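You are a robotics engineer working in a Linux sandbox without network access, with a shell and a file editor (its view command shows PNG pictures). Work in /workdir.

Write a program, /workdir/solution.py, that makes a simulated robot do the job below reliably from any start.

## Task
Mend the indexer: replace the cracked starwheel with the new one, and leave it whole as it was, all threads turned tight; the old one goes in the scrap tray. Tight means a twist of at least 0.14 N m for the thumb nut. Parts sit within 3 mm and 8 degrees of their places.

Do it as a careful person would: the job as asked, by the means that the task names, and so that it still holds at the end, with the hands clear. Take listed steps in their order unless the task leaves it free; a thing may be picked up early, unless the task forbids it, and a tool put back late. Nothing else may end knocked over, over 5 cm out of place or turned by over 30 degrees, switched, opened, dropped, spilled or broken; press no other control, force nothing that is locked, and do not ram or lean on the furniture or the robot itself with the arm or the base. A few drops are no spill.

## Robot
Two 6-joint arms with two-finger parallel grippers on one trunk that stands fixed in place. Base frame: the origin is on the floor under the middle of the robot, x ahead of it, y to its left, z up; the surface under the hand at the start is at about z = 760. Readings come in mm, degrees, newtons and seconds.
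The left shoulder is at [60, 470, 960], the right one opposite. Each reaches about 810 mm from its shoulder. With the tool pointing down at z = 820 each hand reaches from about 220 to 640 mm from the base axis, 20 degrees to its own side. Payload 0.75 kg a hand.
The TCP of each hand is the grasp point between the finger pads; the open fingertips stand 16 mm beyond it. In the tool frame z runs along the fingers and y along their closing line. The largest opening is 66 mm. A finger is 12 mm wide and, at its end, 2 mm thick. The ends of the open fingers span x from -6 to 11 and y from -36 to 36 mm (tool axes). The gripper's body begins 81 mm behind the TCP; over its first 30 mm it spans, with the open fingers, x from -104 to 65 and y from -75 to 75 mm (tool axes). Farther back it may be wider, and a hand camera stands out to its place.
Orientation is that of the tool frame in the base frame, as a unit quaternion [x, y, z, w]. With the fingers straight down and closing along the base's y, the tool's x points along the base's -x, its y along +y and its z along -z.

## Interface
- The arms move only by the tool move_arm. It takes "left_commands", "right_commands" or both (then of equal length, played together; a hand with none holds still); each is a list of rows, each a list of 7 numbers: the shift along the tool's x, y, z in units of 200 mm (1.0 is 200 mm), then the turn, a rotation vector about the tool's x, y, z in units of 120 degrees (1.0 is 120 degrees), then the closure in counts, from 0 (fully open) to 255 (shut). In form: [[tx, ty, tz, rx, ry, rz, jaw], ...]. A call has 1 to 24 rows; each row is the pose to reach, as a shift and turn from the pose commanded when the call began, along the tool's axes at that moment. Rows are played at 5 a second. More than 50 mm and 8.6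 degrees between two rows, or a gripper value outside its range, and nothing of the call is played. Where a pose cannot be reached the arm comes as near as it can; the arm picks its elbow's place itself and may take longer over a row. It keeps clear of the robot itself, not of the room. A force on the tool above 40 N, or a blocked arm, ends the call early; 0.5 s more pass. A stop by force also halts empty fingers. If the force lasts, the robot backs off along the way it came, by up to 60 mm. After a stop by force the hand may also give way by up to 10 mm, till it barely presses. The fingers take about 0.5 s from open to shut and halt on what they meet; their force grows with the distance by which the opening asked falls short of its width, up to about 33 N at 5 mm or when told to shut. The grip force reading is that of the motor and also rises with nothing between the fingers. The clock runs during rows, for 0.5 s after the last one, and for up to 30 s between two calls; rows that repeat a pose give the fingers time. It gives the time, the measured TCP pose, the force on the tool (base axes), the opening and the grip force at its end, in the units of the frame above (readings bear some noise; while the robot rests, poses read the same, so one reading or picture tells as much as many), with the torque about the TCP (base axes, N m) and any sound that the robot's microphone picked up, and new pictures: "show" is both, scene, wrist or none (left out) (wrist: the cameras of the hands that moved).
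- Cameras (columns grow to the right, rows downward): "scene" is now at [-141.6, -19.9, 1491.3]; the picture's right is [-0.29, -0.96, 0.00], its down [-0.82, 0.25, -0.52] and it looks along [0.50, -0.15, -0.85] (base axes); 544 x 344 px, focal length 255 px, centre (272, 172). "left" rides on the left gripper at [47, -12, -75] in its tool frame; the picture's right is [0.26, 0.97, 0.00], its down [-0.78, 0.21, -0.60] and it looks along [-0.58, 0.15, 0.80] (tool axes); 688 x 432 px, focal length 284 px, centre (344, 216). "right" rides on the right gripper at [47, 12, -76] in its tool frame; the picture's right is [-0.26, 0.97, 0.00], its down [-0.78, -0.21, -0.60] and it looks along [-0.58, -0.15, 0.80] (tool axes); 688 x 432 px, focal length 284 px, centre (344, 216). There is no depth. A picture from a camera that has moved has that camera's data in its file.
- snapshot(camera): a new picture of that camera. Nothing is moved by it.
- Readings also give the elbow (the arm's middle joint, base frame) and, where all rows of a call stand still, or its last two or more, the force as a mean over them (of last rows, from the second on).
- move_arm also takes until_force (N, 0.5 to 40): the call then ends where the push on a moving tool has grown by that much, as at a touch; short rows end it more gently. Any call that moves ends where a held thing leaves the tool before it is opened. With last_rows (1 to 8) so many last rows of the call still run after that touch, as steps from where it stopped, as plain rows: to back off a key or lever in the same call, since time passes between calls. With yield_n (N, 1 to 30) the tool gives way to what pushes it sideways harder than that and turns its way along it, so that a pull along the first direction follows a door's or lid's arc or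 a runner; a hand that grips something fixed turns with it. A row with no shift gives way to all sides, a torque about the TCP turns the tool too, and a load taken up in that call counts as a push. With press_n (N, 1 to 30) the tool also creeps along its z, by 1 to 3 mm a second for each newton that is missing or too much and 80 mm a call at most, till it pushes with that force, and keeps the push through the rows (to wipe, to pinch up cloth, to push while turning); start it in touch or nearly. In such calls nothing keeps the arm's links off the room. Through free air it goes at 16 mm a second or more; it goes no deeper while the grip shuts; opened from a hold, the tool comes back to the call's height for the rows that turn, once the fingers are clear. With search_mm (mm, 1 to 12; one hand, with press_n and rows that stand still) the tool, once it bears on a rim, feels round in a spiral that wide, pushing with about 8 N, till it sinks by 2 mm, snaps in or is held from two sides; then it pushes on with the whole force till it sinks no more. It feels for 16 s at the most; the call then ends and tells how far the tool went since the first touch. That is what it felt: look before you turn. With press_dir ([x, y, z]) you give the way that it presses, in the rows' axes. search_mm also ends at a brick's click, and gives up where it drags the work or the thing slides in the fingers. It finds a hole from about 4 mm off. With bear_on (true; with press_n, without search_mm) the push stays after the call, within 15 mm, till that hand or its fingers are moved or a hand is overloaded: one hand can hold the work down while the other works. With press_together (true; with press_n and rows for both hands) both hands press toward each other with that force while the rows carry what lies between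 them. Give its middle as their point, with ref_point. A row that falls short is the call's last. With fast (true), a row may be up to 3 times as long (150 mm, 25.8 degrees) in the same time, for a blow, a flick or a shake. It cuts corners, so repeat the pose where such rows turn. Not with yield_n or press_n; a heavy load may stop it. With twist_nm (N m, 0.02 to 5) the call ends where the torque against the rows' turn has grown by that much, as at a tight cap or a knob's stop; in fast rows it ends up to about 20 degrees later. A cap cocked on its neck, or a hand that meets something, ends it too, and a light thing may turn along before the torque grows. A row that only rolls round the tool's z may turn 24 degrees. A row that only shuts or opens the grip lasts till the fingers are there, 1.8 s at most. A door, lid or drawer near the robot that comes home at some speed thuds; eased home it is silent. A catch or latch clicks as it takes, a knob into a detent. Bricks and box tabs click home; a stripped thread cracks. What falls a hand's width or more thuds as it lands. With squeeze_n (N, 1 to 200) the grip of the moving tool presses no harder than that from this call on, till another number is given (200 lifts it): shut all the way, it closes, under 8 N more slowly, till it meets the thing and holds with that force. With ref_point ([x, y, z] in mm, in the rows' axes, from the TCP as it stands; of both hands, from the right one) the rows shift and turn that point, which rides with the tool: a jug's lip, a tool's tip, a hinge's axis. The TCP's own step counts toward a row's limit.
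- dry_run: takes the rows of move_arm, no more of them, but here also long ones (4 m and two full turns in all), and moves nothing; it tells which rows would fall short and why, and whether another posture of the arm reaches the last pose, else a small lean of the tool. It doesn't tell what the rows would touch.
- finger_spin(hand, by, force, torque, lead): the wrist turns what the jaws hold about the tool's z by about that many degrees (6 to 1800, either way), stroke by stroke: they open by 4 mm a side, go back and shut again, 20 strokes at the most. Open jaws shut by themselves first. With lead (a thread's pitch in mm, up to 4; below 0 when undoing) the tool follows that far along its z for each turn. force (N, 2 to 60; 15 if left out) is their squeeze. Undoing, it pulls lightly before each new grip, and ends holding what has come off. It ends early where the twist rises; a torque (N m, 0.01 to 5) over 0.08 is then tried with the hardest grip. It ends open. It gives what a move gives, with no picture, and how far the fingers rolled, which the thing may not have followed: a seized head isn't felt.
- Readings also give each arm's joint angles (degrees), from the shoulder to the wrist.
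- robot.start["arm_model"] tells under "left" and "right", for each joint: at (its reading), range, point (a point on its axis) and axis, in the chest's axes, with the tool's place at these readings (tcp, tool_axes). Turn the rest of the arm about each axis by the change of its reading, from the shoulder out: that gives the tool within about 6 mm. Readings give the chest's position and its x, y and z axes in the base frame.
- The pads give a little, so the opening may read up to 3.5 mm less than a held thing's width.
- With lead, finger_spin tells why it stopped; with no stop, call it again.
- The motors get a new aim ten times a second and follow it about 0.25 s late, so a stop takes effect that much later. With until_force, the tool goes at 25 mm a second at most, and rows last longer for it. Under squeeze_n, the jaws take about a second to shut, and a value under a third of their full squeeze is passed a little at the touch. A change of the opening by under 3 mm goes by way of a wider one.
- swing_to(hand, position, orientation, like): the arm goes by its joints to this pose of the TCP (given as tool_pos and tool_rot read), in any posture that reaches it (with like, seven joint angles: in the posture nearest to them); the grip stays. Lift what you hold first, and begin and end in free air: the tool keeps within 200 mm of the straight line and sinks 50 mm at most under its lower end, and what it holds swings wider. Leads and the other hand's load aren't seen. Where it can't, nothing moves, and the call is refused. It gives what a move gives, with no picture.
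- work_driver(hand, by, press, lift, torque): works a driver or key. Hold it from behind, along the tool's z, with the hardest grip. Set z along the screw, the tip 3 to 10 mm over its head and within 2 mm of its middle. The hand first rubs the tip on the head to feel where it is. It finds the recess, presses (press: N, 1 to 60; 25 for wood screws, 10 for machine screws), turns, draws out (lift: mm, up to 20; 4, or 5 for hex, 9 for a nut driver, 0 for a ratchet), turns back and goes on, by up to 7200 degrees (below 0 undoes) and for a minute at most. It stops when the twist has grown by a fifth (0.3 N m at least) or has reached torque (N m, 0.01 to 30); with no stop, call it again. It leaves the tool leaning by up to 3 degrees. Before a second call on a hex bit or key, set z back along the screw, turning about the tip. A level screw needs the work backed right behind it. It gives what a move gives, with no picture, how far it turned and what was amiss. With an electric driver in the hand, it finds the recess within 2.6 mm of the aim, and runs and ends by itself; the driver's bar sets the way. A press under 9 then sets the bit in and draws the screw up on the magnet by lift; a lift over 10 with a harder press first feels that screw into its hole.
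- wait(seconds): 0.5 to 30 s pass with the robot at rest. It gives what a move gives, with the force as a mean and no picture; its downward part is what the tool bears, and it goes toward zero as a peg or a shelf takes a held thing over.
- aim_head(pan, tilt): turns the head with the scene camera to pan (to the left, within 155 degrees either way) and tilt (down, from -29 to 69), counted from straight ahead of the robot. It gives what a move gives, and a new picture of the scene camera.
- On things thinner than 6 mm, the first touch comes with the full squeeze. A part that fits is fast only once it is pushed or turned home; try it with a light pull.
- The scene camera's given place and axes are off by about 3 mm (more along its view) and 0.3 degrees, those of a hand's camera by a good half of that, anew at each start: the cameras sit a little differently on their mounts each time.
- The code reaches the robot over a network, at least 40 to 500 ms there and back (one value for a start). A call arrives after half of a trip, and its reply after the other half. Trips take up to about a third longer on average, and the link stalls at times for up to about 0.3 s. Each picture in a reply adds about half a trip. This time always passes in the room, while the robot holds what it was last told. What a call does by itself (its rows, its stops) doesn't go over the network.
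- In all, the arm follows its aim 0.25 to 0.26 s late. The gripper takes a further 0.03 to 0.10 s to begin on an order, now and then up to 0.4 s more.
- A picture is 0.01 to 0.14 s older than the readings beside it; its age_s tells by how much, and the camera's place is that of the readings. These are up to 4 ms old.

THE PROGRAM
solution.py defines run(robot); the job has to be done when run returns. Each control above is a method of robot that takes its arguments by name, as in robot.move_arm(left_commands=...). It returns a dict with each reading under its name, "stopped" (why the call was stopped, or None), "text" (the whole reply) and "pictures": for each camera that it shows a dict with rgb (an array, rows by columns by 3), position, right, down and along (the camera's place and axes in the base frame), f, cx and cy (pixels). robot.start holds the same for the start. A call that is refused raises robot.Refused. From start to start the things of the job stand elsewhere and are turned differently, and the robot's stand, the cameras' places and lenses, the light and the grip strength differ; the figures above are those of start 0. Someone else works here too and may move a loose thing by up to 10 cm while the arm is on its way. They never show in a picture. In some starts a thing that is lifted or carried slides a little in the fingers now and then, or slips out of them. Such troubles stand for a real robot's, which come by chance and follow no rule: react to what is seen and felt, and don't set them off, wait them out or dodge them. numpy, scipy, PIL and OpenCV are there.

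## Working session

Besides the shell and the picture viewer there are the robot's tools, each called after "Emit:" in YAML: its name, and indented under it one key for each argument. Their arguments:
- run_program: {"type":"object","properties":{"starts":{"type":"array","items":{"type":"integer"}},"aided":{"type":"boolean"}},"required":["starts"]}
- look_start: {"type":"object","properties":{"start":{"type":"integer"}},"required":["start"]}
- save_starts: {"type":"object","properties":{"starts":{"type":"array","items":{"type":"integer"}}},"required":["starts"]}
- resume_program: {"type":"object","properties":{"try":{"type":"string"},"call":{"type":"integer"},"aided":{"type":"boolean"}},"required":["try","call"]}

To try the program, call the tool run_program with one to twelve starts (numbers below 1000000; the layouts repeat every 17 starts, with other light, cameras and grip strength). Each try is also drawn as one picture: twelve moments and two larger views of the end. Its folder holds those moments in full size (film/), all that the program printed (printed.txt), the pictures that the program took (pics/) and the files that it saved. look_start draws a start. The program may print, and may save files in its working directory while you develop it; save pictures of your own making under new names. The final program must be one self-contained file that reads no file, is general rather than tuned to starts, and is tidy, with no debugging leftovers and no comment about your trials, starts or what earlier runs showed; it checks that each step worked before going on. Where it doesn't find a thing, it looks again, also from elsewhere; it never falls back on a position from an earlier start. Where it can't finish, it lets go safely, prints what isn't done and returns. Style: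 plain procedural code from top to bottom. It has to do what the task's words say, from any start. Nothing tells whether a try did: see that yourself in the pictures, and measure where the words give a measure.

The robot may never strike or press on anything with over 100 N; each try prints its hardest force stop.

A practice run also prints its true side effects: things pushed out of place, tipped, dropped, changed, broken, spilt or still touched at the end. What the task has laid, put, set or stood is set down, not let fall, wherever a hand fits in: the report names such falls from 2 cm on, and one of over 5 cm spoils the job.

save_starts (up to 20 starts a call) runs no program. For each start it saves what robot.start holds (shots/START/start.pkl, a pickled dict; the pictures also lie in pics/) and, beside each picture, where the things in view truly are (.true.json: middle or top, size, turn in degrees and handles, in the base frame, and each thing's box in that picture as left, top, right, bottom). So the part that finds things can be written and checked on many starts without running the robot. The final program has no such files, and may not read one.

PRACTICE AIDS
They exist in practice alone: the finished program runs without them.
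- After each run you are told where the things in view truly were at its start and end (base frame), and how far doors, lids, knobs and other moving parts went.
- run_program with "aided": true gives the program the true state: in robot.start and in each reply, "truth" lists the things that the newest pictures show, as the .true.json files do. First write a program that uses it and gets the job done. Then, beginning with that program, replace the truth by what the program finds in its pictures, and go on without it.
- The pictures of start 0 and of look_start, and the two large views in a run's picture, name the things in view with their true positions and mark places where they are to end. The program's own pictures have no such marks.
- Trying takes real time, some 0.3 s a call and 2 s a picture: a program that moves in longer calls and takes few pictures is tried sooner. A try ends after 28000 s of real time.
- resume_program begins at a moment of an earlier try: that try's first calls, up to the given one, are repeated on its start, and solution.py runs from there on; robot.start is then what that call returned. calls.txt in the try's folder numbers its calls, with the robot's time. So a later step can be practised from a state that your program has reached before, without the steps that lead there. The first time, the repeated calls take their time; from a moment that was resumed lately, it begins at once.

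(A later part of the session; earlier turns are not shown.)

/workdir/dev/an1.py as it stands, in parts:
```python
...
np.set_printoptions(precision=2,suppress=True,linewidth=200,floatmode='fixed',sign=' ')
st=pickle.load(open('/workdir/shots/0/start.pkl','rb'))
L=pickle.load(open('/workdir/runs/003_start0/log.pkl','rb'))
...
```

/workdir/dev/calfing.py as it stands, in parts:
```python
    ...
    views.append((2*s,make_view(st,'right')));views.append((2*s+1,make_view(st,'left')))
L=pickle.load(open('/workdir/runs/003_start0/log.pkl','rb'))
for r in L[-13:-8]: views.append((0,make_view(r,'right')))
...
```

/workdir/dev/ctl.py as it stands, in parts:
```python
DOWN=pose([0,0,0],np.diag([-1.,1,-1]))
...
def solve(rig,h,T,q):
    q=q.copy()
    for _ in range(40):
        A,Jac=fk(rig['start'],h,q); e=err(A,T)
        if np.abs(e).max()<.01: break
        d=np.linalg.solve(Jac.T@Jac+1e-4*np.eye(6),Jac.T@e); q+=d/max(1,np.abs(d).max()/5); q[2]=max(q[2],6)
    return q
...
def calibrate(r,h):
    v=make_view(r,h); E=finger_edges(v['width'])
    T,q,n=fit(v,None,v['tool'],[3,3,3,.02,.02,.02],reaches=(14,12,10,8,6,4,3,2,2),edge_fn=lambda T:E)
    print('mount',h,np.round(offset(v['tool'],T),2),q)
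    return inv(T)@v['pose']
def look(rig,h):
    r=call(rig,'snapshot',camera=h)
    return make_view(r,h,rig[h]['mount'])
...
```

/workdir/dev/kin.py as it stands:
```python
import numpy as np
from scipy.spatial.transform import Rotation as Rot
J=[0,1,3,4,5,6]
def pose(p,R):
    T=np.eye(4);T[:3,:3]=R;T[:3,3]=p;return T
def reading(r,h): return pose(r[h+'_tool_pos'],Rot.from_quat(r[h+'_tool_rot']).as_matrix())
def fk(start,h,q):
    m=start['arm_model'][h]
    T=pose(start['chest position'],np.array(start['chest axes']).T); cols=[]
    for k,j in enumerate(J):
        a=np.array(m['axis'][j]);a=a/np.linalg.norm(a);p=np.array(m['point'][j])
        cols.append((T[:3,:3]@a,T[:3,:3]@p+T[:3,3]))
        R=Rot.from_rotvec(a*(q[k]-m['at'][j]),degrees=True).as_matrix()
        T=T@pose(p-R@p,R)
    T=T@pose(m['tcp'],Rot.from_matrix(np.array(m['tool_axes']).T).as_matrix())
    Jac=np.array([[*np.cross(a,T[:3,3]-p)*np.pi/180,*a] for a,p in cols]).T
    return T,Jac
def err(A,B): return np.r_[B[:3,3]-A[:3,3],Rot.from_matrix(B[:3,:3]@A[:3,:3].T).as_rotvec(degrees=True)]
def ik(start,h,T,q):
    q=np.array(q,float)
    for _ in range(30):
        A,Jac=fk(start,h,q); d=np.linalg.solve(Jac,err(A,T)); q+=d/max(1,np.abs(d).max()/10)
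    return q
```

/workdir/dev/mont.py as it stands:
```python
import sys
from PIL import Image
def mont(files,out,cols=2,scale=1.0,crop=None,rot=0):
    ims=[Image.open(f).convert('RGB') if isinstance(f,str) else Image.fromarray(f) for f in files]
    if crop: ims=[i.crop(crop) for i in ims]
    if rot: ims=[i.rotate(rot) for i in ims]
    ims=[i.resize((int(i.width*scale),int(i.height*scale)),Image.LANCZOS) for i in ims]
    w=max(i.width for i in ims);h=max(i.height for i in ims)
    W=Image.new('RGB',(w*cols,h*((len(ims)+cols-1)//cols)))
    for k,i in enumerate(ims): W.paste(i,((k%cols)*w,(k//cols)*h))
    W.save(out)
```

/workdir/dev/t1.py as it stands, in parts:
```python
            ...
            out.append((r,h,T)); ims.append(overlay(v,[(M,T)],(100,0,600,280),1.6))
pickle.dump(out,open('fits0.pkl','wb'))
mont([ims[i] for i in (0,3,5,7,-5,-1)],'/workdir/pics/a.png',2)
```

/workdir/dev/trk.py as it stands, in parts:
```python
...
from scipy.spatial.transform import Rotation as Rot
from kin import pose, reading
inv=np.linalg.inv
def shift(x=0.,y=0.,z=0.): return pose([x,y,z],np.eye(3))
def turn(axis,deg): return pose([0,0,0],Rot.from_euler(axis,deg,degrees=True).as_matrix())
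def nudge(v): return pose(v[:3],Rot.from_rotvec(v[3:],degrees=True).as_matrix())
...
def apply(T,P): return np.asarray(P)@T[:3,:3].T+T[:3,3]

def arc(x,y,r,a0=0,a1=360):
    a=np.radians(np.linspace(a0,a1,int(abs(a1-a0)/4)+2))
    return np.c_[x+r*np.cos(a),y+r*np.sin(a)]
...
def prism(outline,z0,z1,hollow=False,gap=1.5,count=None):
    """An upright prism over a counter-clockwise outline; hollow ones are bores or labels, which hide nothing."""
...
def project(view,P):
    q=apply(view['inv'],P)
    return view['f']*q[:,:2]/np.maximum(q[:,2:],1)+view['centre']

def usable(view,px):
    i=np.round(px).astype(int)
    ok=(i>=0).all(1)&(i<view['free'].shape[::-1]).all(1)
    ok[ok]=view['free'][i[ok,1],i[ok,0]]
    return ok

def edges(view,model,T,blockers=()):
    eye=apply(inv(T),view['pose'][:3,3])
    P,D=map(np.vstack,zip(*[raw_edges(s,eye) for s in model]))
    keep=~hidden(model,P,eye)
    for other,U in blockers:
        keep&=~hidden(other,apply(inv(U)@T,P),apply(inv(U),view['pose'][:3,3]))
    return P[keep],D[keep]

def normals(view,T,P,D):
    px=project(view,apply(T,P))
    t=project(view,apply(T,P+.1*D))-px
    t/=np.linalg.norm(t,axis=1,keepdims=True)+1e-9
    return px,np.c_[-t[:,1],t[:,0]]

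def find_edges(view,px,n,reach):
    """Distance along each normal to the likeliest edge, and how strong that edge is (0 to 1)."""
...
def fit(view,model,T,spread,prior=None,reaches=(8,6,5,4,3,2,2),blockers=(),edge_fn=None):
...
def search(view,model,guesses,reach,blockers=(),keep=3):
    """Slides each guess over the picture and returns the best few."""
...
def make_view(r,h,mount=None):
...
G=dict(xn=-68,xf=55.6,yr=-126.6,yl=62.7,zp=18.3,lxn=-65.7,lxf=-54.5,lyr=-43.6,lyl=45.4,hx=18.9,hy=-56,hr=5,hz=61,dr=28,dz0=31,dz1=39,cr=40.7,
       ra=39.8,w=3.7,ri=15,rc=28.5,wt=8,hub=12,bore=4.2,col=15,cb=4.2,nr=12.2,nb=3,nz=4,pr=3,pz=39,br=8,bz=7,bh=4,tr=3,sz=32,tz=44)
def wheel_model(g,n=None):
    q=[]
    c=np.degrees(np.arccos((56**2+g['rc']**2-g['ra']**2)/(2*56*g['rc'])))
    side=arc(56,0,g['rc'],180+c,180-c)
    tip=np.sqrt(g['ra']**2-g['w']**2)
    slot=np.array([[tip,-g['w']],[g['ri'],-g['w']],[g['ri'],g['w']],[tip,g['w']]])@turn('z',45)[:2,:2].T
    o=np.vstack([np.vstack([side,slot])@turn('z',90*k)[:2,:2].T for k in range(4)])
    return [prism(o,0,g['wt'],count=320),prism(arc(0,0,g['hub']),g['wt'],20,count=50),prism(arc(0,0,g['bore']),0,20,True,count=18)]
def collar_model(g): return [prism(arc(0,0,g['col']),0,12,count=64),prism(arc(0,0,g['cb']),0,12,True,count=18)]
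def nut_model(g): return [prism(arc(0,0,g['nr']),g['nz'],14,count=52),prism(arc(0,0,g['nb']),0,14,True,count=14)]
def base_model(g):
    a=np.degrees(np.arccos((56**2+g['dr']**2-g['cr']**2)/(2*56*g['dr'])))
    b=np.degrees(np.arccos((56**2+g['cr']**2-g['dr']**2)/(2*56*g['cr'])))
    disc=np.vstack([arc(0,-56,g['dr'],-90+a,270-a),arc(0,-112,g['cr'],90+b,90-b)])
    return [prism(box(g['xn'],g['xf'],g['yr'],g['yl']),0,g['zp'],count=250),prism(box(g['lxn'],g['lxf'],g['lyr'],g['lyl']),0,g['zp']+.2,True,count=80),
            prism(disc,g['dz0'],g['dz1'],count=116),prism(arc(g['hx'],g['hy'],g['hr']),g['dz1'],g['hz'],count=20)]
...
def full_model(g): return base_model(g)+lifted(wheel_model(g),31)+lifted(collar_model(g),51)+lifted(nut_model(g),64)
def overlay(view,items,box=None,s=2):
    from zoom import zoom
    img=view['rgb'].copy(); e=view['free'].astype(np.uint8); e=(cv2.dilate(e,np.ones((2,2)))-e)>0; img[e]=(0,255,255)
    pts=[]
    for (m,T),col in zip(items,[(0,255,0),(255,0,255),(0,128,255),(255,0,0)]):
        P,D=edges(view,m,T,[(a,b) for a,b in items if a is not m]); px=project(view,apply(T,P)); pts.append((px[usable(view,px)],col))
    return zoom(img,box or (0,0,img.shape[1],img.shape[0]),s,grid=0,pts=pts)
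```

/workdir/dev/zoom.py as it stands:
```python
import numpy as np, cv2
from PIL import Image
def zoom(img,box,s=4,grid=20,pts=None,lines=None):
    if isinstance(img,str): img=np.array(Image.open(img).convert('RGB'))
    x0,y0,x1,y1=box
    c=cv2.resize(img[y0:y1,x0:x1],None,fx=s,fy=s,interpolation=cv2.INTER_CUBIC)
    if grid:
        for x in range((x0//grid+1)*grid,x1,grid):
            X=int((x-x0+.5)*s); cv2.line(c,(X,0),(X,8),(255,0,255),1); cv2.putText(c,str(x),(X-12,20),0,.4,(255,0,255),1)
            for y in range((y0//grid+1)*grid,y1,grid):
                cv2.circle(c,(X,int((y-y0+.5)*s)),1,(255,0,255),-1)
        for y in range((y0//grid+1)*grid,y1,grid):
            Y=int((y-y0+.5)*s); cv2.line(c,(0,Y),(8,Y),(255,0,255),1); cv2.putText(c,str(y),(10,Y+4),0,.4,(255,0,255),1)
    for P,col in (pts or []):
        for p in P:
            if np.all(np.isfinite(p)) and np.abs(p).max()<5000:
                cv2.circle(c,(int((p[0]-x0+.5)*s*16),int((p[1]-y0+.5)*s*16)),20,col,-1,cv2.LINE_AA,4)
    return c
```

View /workdir/pics/a.png

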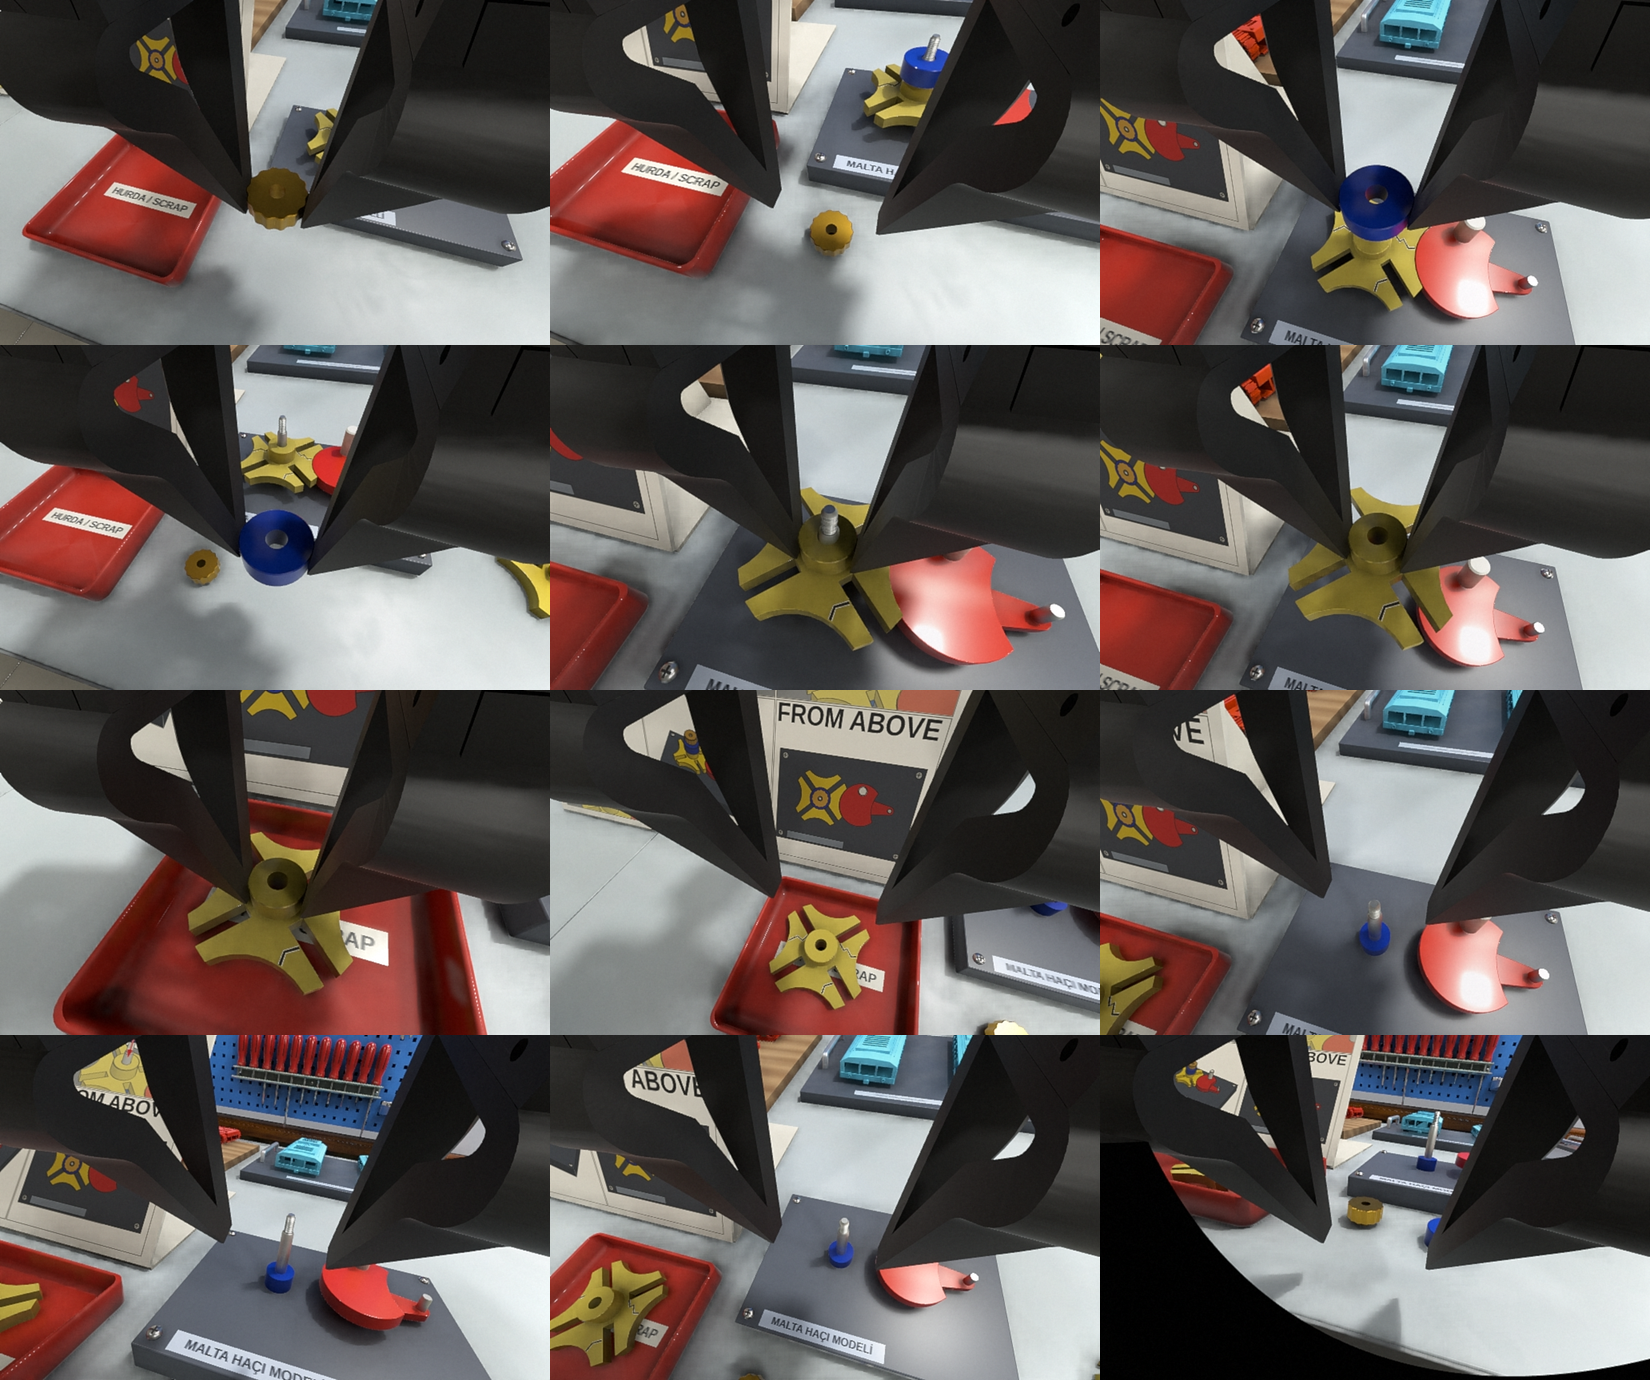

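```bash
cd /workdir/dev; python3 -c "
import pickle
from zoom import *
from mont import mont
s,L=pickle.load(open('/workdir/runs/008_start0/log.pkl','rb'))
P=[r['pictures']['left']['rgb'][::-1,::-1].copy() for n,k,r in L if n=='snapshot']
mont([zoom(P[21],(310,210,400,330),4.5,0),zoom(P[22],(300,225,400,375),3.6,0),zoom(P[25],(290,170,380,290),4.5,0),zoom(P[5],(300,195,400,335),3.8,0)],'/workdir/pics/a.png',4)
"
cat > calgeo.py <<'EOF'
import pickle
from trk import *
from ctl import *
import ctl, trk
for k in dir(trk): setattr(ctl,k,getattr(trk,k))
EOF
cat > calgeo.py <<'EOF'
import pickle
exec(open('kin.py').read()+open('trk.py').read().replace('from kin import pose, reading','')+open('ctl.py').read())
np.set_printoptions(precision=2,suppress=True,linewidth=200)
st=pickle.load(open('/workdir/shots/0/start.pkl','rb'))
mount={h:calibrate(st,h) for h in('left','right')}
def post_model(g): return [prism(arc(0,0,g['br']),g['zp'],31,count=30),prism(arc(0,0,g['bh']),31,g['sz']+31,count=16),prism(arc(0,0,g['tr']),g['sz']+31,g['tz']+31,count=12)]
def models(g): return dict(full=full_model(g),bare=base_model(g)+post_model(g),wheel=wheel_model(g),nut=nut_model(g),collar=collar_model(g))
G['nz']=3
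M=models(G); items=[]
for k,(r,h,T) in enumerate(pickle.load(open('fits0.pkl','rb'))):
    if k in(0,1,2,3,4,5,6,7,20,21,22,23,25,26,27,28):
        v0=make_view(r,h); v=make_view(r,h,mount[h]); items.append([v,'full',v['pose']@v0['inv']@T])
s,L=pickle.load(open('/workdir/runs/008_start0/log.pkl','rb')); now=dict(s); V=[]
for n,k,r in L:
    now={**now,**r}
    if n=='snapshot': V.append(make_view(now,'left',mount['left']))
T=shift(412.48,14.98,757.77)@nudge([0,0,0,2.15,-1.45,-3.1])
for i in(19,20,21,22,23): items.append([V[i],'bare',search(V[i],M['bare'],[T],20)[0]])
for i in(14,15,16): items.append([V[i],'wheel',search(V[i],M['wheel'],[V[i]['tool']@DOWN@shift(z=-26)],14)[0]])
items.append([V[18],'wheel',search(V[18],M['wheel'],[T@shift(-85,165,4)],30)[0]])
for i in(5,6): items.append([V[i],'collar',search(V[i],M['collar'],[V[i]['tool']@DOWN@shift(z=-18)],14)[0]])
items.append([V[0],'nut',search(V[0],M['nut'],[V[0]['tool']@DOWN@shift(z=-19)],14)[0]])
L3=pickle.load(open('/workdir/runs/003_start0/log.pkl','rb'))
for r in L3[-6:-3]:
    v=make_view(r,'right',mount['right']); U=search(v,M['wheel'],[shift(362,-214,760)@turn('z',a) for a in range(0,90,6)],50)[0]; items.append([v,'wheel',U])
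def samples(model):
    out=[]
    for s in model:
        for z in(s['z1'],s['z0']): out.append(np.c_[s['xy'],np.full(len(s['xy']),z)])
    return np.vstack(out)
g=dict(G); K=[k for k in g if k not in('hy','pr','pz','bz')]
for it in range(4):
    M=models(g); S={k:samples(m) for k,m in M.items()}
    dS=[{k:(samples(m)-S[k])*100 for k,m in models({**g,key:g[key]+.01}).items()} for key in K]
    H=np.eye(len(K))*.05; b=np.zeros(len(K))
    for item in items:
        v,name,T=item
        T,q,n=fit(v,M[name],T,[10,10,10,5,5,5]); item[2]=T
        P,D=edges(v,M[name],T); d2=((P[:,None]-S[name][None])**2).sum(2); idx=d2.argmin(1); px,nn=normals(v,T,P,D); ok=(d2.min(1)<1e-9)&usable(v,px)
        P,px,nn,idx=P[ok],px[ok],nn[ok],idx[ok]
        d,sg=find_edges(v,px,nn,3 if it<2 else 2); w=sg/(1+(d/(1 if it<2 else .6))**2)**2
        Jp=np.stack([((project(v,apply(T@nudge(.01*e),P))-px)*nn).sum(1)*100 for e in np.eye(6)],1)
        Jg=np.stack([((project(v,apply(T,P+.01*x[name][idx]))-px)*nn).sum(1)*100 for x in dS],1)
        A=inv((Jp.T*w)@Jp+np.eye(6)*.01); B=(Jg.T*w)@Jp
        H+=(Jg.T*w)@Jg-B@A@B.T; b+=(Jg.T*w)@d-B@A@(Jp.T*w)@d
        if it==3: print(name,round(q,2),n,end=' | ')
    x=np.linalg.solve(H,b)
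    for k,d in zip(K,x): g[k]+=d
print({k:round(float(x),2) for k,x in g.items()})
from mont import mont
ims=[]
for i in (16,18,19,21,25,27):
    v,name,T=items[i]; c=project(v,apply(T,[[0,0,50 if name=='bare' else 5]]))[0].astype(int); c=np.clip(c,[90,80],[590,340])
    ims.append(overlay(v,[(M[name],T)],(c[0]-90,c[1]-80,c[0]+90,c[1]+80),3))
mont(ims,'/workdir/pics/b.png',3)
EOF
time python3 calgeo.py
```

```text
mount left [ 0.07 -0.88 -3.69 -0.   -0.    0.  ] 0.9903846153846154
mount right [ 0.57  0.44  1.24 -0.   -0.    0.  ] 0.9903846153846154
full 0.89 1236 | full 0.9 1016 | full 0.9 928 | full 0.93 1074 | full 0.92 1247 | full 0.85 959 | full 0.89 1170 | full 0.88 972 | full 0.88 1028 | full 0.89 908 | full 0.9 1000 | full 0.9 1064 | full 0.9 1045 | full 0.91 1071 | full 0.92 1079 | full 0.89 968 | bare 0.81 569 | bare 0.74 446 | bare 0.86 527 | bare 0.81 448 | bare 0.81 546 | wheel 0.88 343 | wheel 0.9 345 | wheel 0.84 344 | wheel 0.85 611 | collar 0.9 81 | collar 0.91 82 | nut 0.62 64 | wheel 0.87 598 | wheel 0.87 599 | wheel 0.89 570 | {'xn': -67.92, 'xf': 55.56, 'yr': -126.67, 'yl': 62.72, 'zp': 18.62, 'lxn': -65.64, 'lxf': -54.42, 'lyr': -43.63, 'lyl': 45.31, 'hx': 18.93, 'hy': -56.0, 'hr': 5.83, 'hz': 61.39, 'dr': 27.89, 'dz0': 29.36, 'dz1': 38.77, 'cr': 40.3, 'ra': 39.57, 'w': 3.53, 'ri': 14.93, 'rc': 28.55, 'wt': 7.78, 'hub': 11.79, 'bore': 4.2, 'col': 14.88, 'cb': 4.54, 'nr': 11.96, 'nb': 2.99, 'nz': 3.56, 'pr': 3.0, 'pz': 39.0, 'br': 7.81, 'bz': 7.0, 'bh': 3.81, 'tr': 2.86, 'sz': 31.97, 'tz': 43.77}
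real	0m15.921s
user	0m18.440s
sys	0m0.904s
```

View /workdir/pics/a.png

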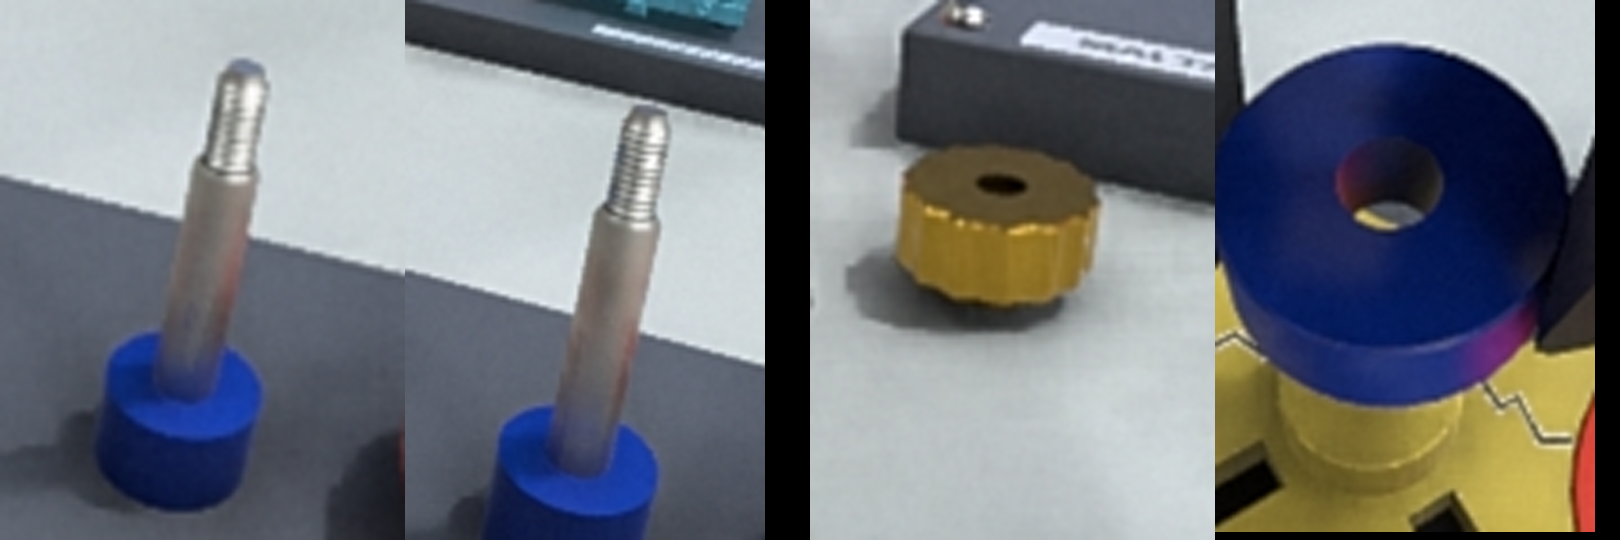

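View /workdir/pics/b.png

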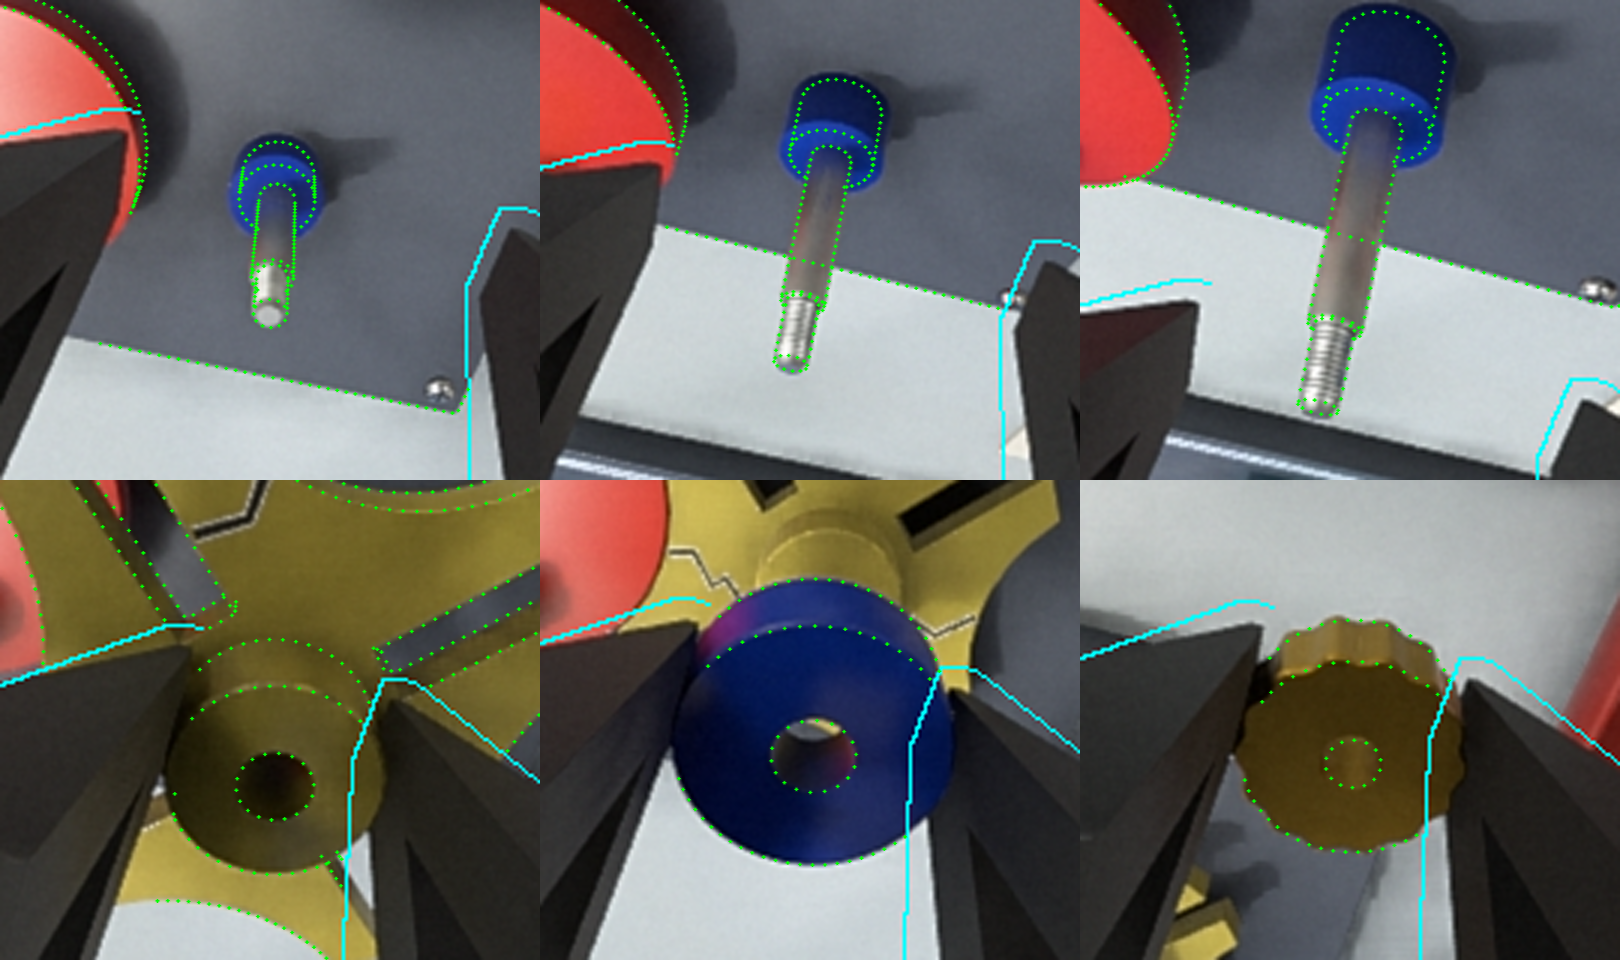

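```bash
cd /workdir; ls; ls dev runs; cat dev/kin.py; cat dev/trk.py
```

```text
dev
pics
runs
shots
solution.py
start0
dev:
an1.py
an2.py
an3.py
an4.py
ba0.py
build_exp.sh
calfing.py
calgeo.py
ctl.py
e1.py
e2.py
e3.py
fing.py
fits0.pkl
kin.py
mont.py
plot.py
t1.py
trk.py
zoom.py

runs:
002_start0
003_start0
004_start0
004_start15
004_start5
004_start6
005_start0
006_start0
007_start0
008_start0
import numpy as np
from scipy.spatial.transform import Rotation as Rot
J=[0,1,3,4,5,6]
def pose(p,R):
    T=np.eye(4);T[:3,:3]=R;T[:3,3]=p;return T
def reading(r,h): return pose(r[h+'_tool_pos'],Rot.from_quat(r[h+'_tool_rot']).as_matrix())
def fk(start,h,q):
    m=start['arm_model'][h]
    T=pose(start['chest position'],np.array(start['chest axes']).T); cols=[]
    for k,j in enumerate(J):
        a=np.array(m['axis'][j]);a=a/np.linalg.norm(a);p=np.array(m['point'][j])
        cols.append((T[:3,:3]@a,T[:3,:3]@p+T[:3,3]))
        R=Rot.from_rotvec(a*(q[k]-m['at'][j]),degrees=True).as_matrix()
        T=T@pose(p-R@p,R)
    T=T@pose(m['tcp'],Rot.from_matrix(np.array(m['tool_axes']).T).as_matrix())
    Jac=np.array([[*np.cross(a,T[:3,3]-p)*np.pi/180,*a] for a,p in cols]).T
    return T,Jac
def err(A,B): return np.r_[B[:3,3]-A[:3,3],Rot.from_matrix(B[:3,:3]@A[:3,:3].T).as_rotvec(degrees=True)]
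def ik(start,h,T,q):
    q=np.array(q,float)
    for _ in range(30):
        A,Jac=fk(start,h,q); d=np.linalg.solve(Jac,err(A,T)); q+=d/max(1,np.abs(d).max()/10)
    return q
import cv2
import numpy as np
from scipy.spatial.transform import Rotation as Rot
from kin import pose, reading
inv=np.linalg.inv
def shift(x=0.,y=0.,z=0.): return pose([x,y,z],np.eye(3))
def turn(axis,deg): return pose([0,0,0],Rot.from_euler(axis,deg,degrees=True).as_matrix())
def nudge(v): return pose(v[:3],Rot.from_rotvec(v[3:],degrees=True).as_matrix())
def offset(A,B):
    D=inv(A)@B
    return np.r_[D[:3,3],Rot.from_matrix(D[:3,:3]).as_rotvec(degrees=True)]
def apply(T,P): return np.asarray(P)@T[:3,:3].T+T[:3,3]

def arc(x,y,r,a0=0,a1=360):
    a=np.radians(np.linspace(a0,a1,int(abs(a1-a0)/4)+2))
    return np.c_[x+r*np.cos(a),y+r*np.sin(a)]
def box(x0,x1,y0,y1): return np.array([[x0,y0],[x1,y0],[x1,y1],[x0,y1]],float)

def prism(outline,z0,z1,hollow=False,gap=1.5,count=None):
    """An upright prism over a counter-clockwise outline; hollow ones are bores or labels, which hide nothing."""
    ring=np.vstack([outline,outline[:1]])
    ring=ring[np.r_[True,np.linalg.norm(np.diff(ring,axis=0),axis=1)>1e-6]]
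    step=np.diff(ring,axis=0)
    length=np.linalg.norm(step,axis=1)
    along=np.r_[0,np.cumsum(length)]
    n=count or int(along[-1]/gap)
    s=(np.arange(n)+.5)*along[-1]/n
    k=np.searchsorted(along,s)-1
    tangent=step/length[:,None]
    low=outline.min(0)-1
    mask=np.zeros(tuple(((outline.max(0)+1-low)*4).astype(int)[::-1]+1),np.uint8)
    cv2.fillPoly(mask,[np.round((outline-low)*64).astype(np.int32)],1,shift=4)
    return dict(ring=ring[:-1],ring_tangent=tangent,xy=ring[k]+tangent[k]*(s-along[k])[:,None],tangent=tangent[k],z0=z0,z1=z1,hollow=hollow,
                low=low,mask=cv2.erode(mask,np.ones((5,5),np.uint8))>0)

RAY=np.array([1,2,3,4.5,6,8,10,12,15,18,21,24,28,32,36,41,46,52,58])
def hidden(model,P,eye):
    ray=eye-P
    Q=P[:,None]+RAY[:,None]*(ray/np.linalg.norm(ray,axis=1,keepdims=True))[:,None]
    hit=np.zeros(Q.shape[:2],bool)
    for s in model:
        if not s['hollow']:
            i=((Q[...,:2]-s['low'])*4+.5).astype(int)
            near=(Q[...,2]>s['z0']+.1)&(Q[...,2]<s['z1']-.1)&(i>=0).all(-1)&(i<s['mask'].shape[::-1]).all(-1)
            hit[near]|=s['mask'][i[near][:,1],i[near][:,0]]
    return hit.any(1)

def raw_edges(s,eye):
    P,D=[],[]
    flat=np.c_[s['tangent'],np.zeros(len(s['xy']))]
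    cross=lambda t,p:t[:,1]*(eye[0]-p[:,0])-t[:,0]*(eye[1]-p[:,1])>0
    facing=cross(s['tangent'],s['xy'])
    for z,seen in ((s['z1'],eye[2]>s['z1']),(s['z0'],eye[2]<s['z0'])):
        keep=np.full(len(flat),seen)|(facing&(not s['hollow']))
        P.append(np.c_[s['xy'],np.full(len(flat),z)][keep]);D.append(flat[keep])
    if not s['hollow']:
        facing=cross(s['ring_tangent'],s['ring'])
        z=np.arange(s['z0']+1,s['z1']-.5,1.5)
        for p in s['ring'][facing!=np.roll(facing,1)]:
            P.append(np.c_[np.tile(p,(len(z),1)),z]);D.append(np.tile([0.,0,1],(len(z),1)))
    return np.vstack(P),np.vstack(D)

def project(view,P):
    q=apply(view['inv'],P)
    return view['f']*q[:,:2]/np.maximum(q[:,2:],1)+view['centre']

def usable(view,px):
    i=np.round(px).astype(int)
    ok=(i>=0).all(1)&(i<view['free'].shape[::-1]).all(1)
    ok[ok]=view['free'][i[ok,1],i[ok,0]]
    return ok

def edges(view,model,T,blockers=()):
    eye=apply(inv(T),view['pose'][:3,3])
    P,D=map(np.vstack,zip(*[raw_edges(s,eye) for s in model]))
    keep=~hidden(model,P,eye)
    for other,U in blockers:
        keep&=~hidden(other,apply(inv(U)@T,P),apply(inv(U),view['pose'][:3,3]))
    return P[keep],D[keep]

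def normals(view,T,P,D):
    px=project(view,apply(T,P))
    t=project(view,apply(T,P+.1*D))-px
    t/=np.linalg.norm(t,axis=1,keepdims=True)+1e-9
    return px,np.c_[-t[:,1],t[:,0]]

def find_edges(view,px,n,reach):
    """Distance along each normal to the likeliest edge, and how strong that edge is (0 to 1)."""
    d=np.arange(-reach-1.5,reach+1.51,.5)
    profile=0
    for side in(-1.2,0,1.2):
        at=(px[:,None]+d[:,None]*n[:,None]+side*n[:,None,::-1]*[1,-1]).astype(np.float32)
        profile=profile+cv2.remap(view['feature'],at[...,0],at[...,1],cv2.INTER_LINEAR,borderMode=cv2.BORDER_REPLICATE)/3
    g=np.linalg.norm(profile[:,4:]-profile[:,:-4],axis=2)
    mid=g[:,1:-1]
    strength=np.where((mid>=g[:,:-2])&(mid>g[:,2:]),mid**2/(mid**2+20**2),0)
    k=np.argmax(strength*np.sqrt(np.sqrt(mid))*np.exp(-.5*(d[3:-3]/(.7*reach))**2),axis=1)
    i=np.arange(len(px))
    a,b,c=g[i,k],g[i,k+1],g[i,k+2]
    return d[3:-3][k]+np.clip(.25*(a-c)/np.minimum(a-2*b+c,-1e-6),-.25,.25),strength[i,k]

def fit(view,model,T,spread,prior=None,reaches=(8,6,5,4,3,2,2),blockers=(),edge_fn=None):
    prior=T if prior is None else prior
    W=np.diag(1/np.square(spread))
    for reach in reaches:
        P,D=edge_fn(T) if edge_fn else edges(view,model,T,blockers)
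        px,n=normals(view,T,P,D)
        ok=usable(view,px) if not edge_fn else np.ones(len(px),bool)
        if ok.sum()<12: return T,0.,0
        P,px,n=P[ok],px[ok],n[ok]
        d,strength=find_edges(view,px,n,reach)
        Jac=np.stack([((project(view,apply(T@nudge(.01*e),P))-px)*n).sum(1)*100 for e in np.eye(6)],1)
        v=np.zeros(6); back=offset(T,prior)
        for _ in range(6):
            w=strength/(1+((d-Jac@v)/(.25*reach))**2)**2*.3
            v=np.linalg.solve((Jac.T*w)@Jac+W,(Jac.T*w)@d+W@back)
        T=T@nudge(v)
    good=(np.abs(d-Jac@v)<1)&(strength>.25)
    return T,good.mean(),len(good)

def slopes(view):
    if 'slopes' not in view:
        f=cv2.GaussianBlur(view['feature'],(0,0),1.0)
        gx,gy=cv2.Sobel(f,-1,1,0)/4,cv2.Sobel(f,-1,0,1)/4
        xx,yy,xy=(gx*gx).sum(2),(gy*gy).sum(2),(gx*gy).sum(2)
        power=xx+yy+25**2
        maps=[]
        for a in np.arange(8)*np.pi/8:
            m=np.clip(((xx-yy)*np.cos(2*a)+2*xy*np.sin(2*a))/power,0,1)**2
            m=cv2.GaussianBlur(cv2.dilate(m.astype(np.float32),np.ones((3,3))),(0,0),1.3)
            m[~view['free']]=.2
            maps.append(np.pad(m,1,constant_values=.2))
        view['slopes']=np.array(maps)
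    return view['slopes']

def search(view,model,guesses,reach,blockers=(),keep=3):
    """Slides each guess over the picture and returns the best few."""
    maps=slopes(view)
    grid=np.arange(-reach,reach+1,2)
    found=[]
    for T in guesses:
        P,D=edges(view,model,T,blockers)
        pick=slice(None,None,len(P)//300+1)
        px,n=normals(view,T,P[pick],D[pick])
        k=np.round(np.arctan2(n[:,1],n[:,0])*8/np.pi).astype(int)%8
        i=np.round(px).astype(int)+1
        u=np.clip(i[:,:1]+grid,0,maps.shape[2]-1); v=np.clip(i[:,1:]+grid,0,maps.shape[1]-1)
        score=maps[k[:,None,None],v[:,:,None],u[:,None,:]].mean(0)
        b,a=np.unravel_index(score.argmax(),score.shape)
        depth=apply(view['inv']@T,P.mean(0))[2]
        found.append((score.max(),shift(*view['pose'][:3,:2]@[grid[a],grid[b]]*depth/view['f'])@T))
    found.sort(key=lambda f:-f[0])
    return [f[1] for f in found[:keep]]

MOUNT={'right':pose([47.1,12.4,-75.1],Rot.from_rotvec([-25.64,-33.3,100.82],degrees=True).as_matrix()),
       'left':pose([47.0,-12.1,-75.0],Rot.from_rotvec([-31.13,-23.98,72.41],degrees=True).as_matrix())}
FINGER=[np.array([[9,0,17.5],[9,2,17.5],[-2,0,17.5],[-2,2,17.5],[-19,7,-58],[-19,30,-58],[21,5,-37],[15,27,-40],[-19,0,-30]]),
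        np.array([[x,y,z] for y in(6,32) for x,z in((20,-37),(25,-41),(27,-47),(26,-53),(20,-58),(-19,-66),(-19,-58))])]
def make_view(r,h,mount=None):
    p=r['pictures'][h]
    C=pose(p['position'],Rot.from_matrix(np.array([p['right'],p['down'],p['along']]).T).as_matrix())
    rgb=p['rgb'].astype(np.float32)
    R,G,B=rgb.transpose(2,0,1)
    view=dict(rgb=p['rgb'],f=p['f'],centre=np.array([p['cx'],p['cy']])-.5,feature=np.dstack([(R+G+B)/3,R-G,(R+G)/2-B]))
    free=np.ones(rgb.shape[:2],np.uint8)
    if h!='scene':
        view['tool']=C@inv(MOUNT[h])
        if mount is not None: C=view['tool']@mount
    view['pose'],view['inv']=C,inv(C)
    if h!='scene':
        view['width']=r[h+'_grip_width']
        for side in(-1,1):
            for part in FINGER:
                px=project(view,apply(view['tool'],(part+[0,view['width']/2,0])*[1,side,1]))
                cv2.fillConvexPoly(free,cv2.convexHull(np.clip(px,-5000,5000).astype(np.int32)),0)
        free=cv2.erode(free,np.ones((7,7),np.uint8))
    view['free']=free>0
    return view

G=dict(xn=-68,xf=55.6,yr=-126.6,yl=62.7,zp=18.3,lxn=-65.7,lxf=-54.5,lyr=-43.6,lyl=45.4,hx=18.9,hy=-56,hr=5,hz=61,dr=28,dz0=31,dz1=39,cr=40.7,
       ra=39.8,w=3.7,ri=15,rc=28.5,wt=8,hub=12,bore=4.2,col=15,cb=4.2,nr=12.2,nb=3,nz=4,pr=3,pz=39,br=8,bz=7,bh=4,tr=3,sz=32,tz=44)
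def wheel_model(g,n=None):
    q=[]
    c=np.degrees(np.arccos((56**2+g['rc']**2-g['ra']**2)/(2*56*g['rc'])))
    side=arc(56,0,g['rc'],180+c,180-c)
    tip=np.sqrt(g['ra']**2-g['w']**2)
    slot=np.array([[tip,-g['w']],[g['ri'],-g['w']],[g['ri'],g['w']],[tip,g['w']]])@turn('z',45)[:2,:2].T
    o=np.vstack([np.vstack([side,slot])@turn('z',90*k)[:2,:2].T for k in range(4)])
    return [prism(o,0,g['wt'],count=320),prism(arc(0,0,g['hub']),g['wt'],20,count=50),prism(arc(0,0,g['bore']),0,20,True,count=18)]
def collar_model(g): return [prism(arc(0,0,g['col']),0,12,count=64),prism(arc(0,0,g['cb']),0,12,True,count=18)]
def nut_model(g): return [prism(arc(0,0,g['nr']),g['nz'],14,count=52),prism(arc(0,0,g['nb']),0,14,True,count=14)]
def base_model(g):
    a=np.degrees(np.arccos((56**2+g['dr']**2-g['cr']**2)/(2*56*g['dr'])))
    b=np.degrees(np.arccos((56**2+g['cr']**2-g['dr']**2)/(2*56*g['cr'])))
    disc=np.vstack([arc(0,-56,g['dr'],-90+a,270-a),arc(0,-112,g['cr'],90+b,90-b)])
    return [prism(box(g['xn'],g['xf'],g['yr'],g['yl']),0,g['zp'],count=250),prism(box(g['lxn'],g['lxf'],g['lyr'],g['lyl']),0,g['zp']+.2,True,count=80),
            prism(disc,g['dz0'],g['dz1'],count=116),prism(arc(g['hx'],g['hy'],g['hr']),g['dz1'],g['hz'],count=20)]
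def lifted(model,z): return [dict(s,z0=s['z0']+z,z1=s['z1']+z) for s in model]
def full_model(g): return base_model(g)+lifted(wheel_model(g),31)+lifted(collar_model(g),51)+lifted(nut_model(g),64)
def overlay(view,items,box=None,s=2):
    from zoom import zoom
    img=view['rgb'].copy(); e=view['free'].astype(np.uint8); e=(cv2.dilate(e,np.ones((2,2)))-e)>0; img[e]=(0,255,255)
    pts=[]
    for (m,T),col in zip(items,[(0,255,0),(255,0,255),(0,128,255),(255,0,0)]):
        P,D=edges(view,m,T,[(a,b) for a,b in items if a is not m]); px=project(view,apply(T,P)); pts.append((px[usable(view,px)],col))
    return zoom(img,box or (0,0,img.shape[1],img.shape[0]),s,grid=0,pts=pts)
```

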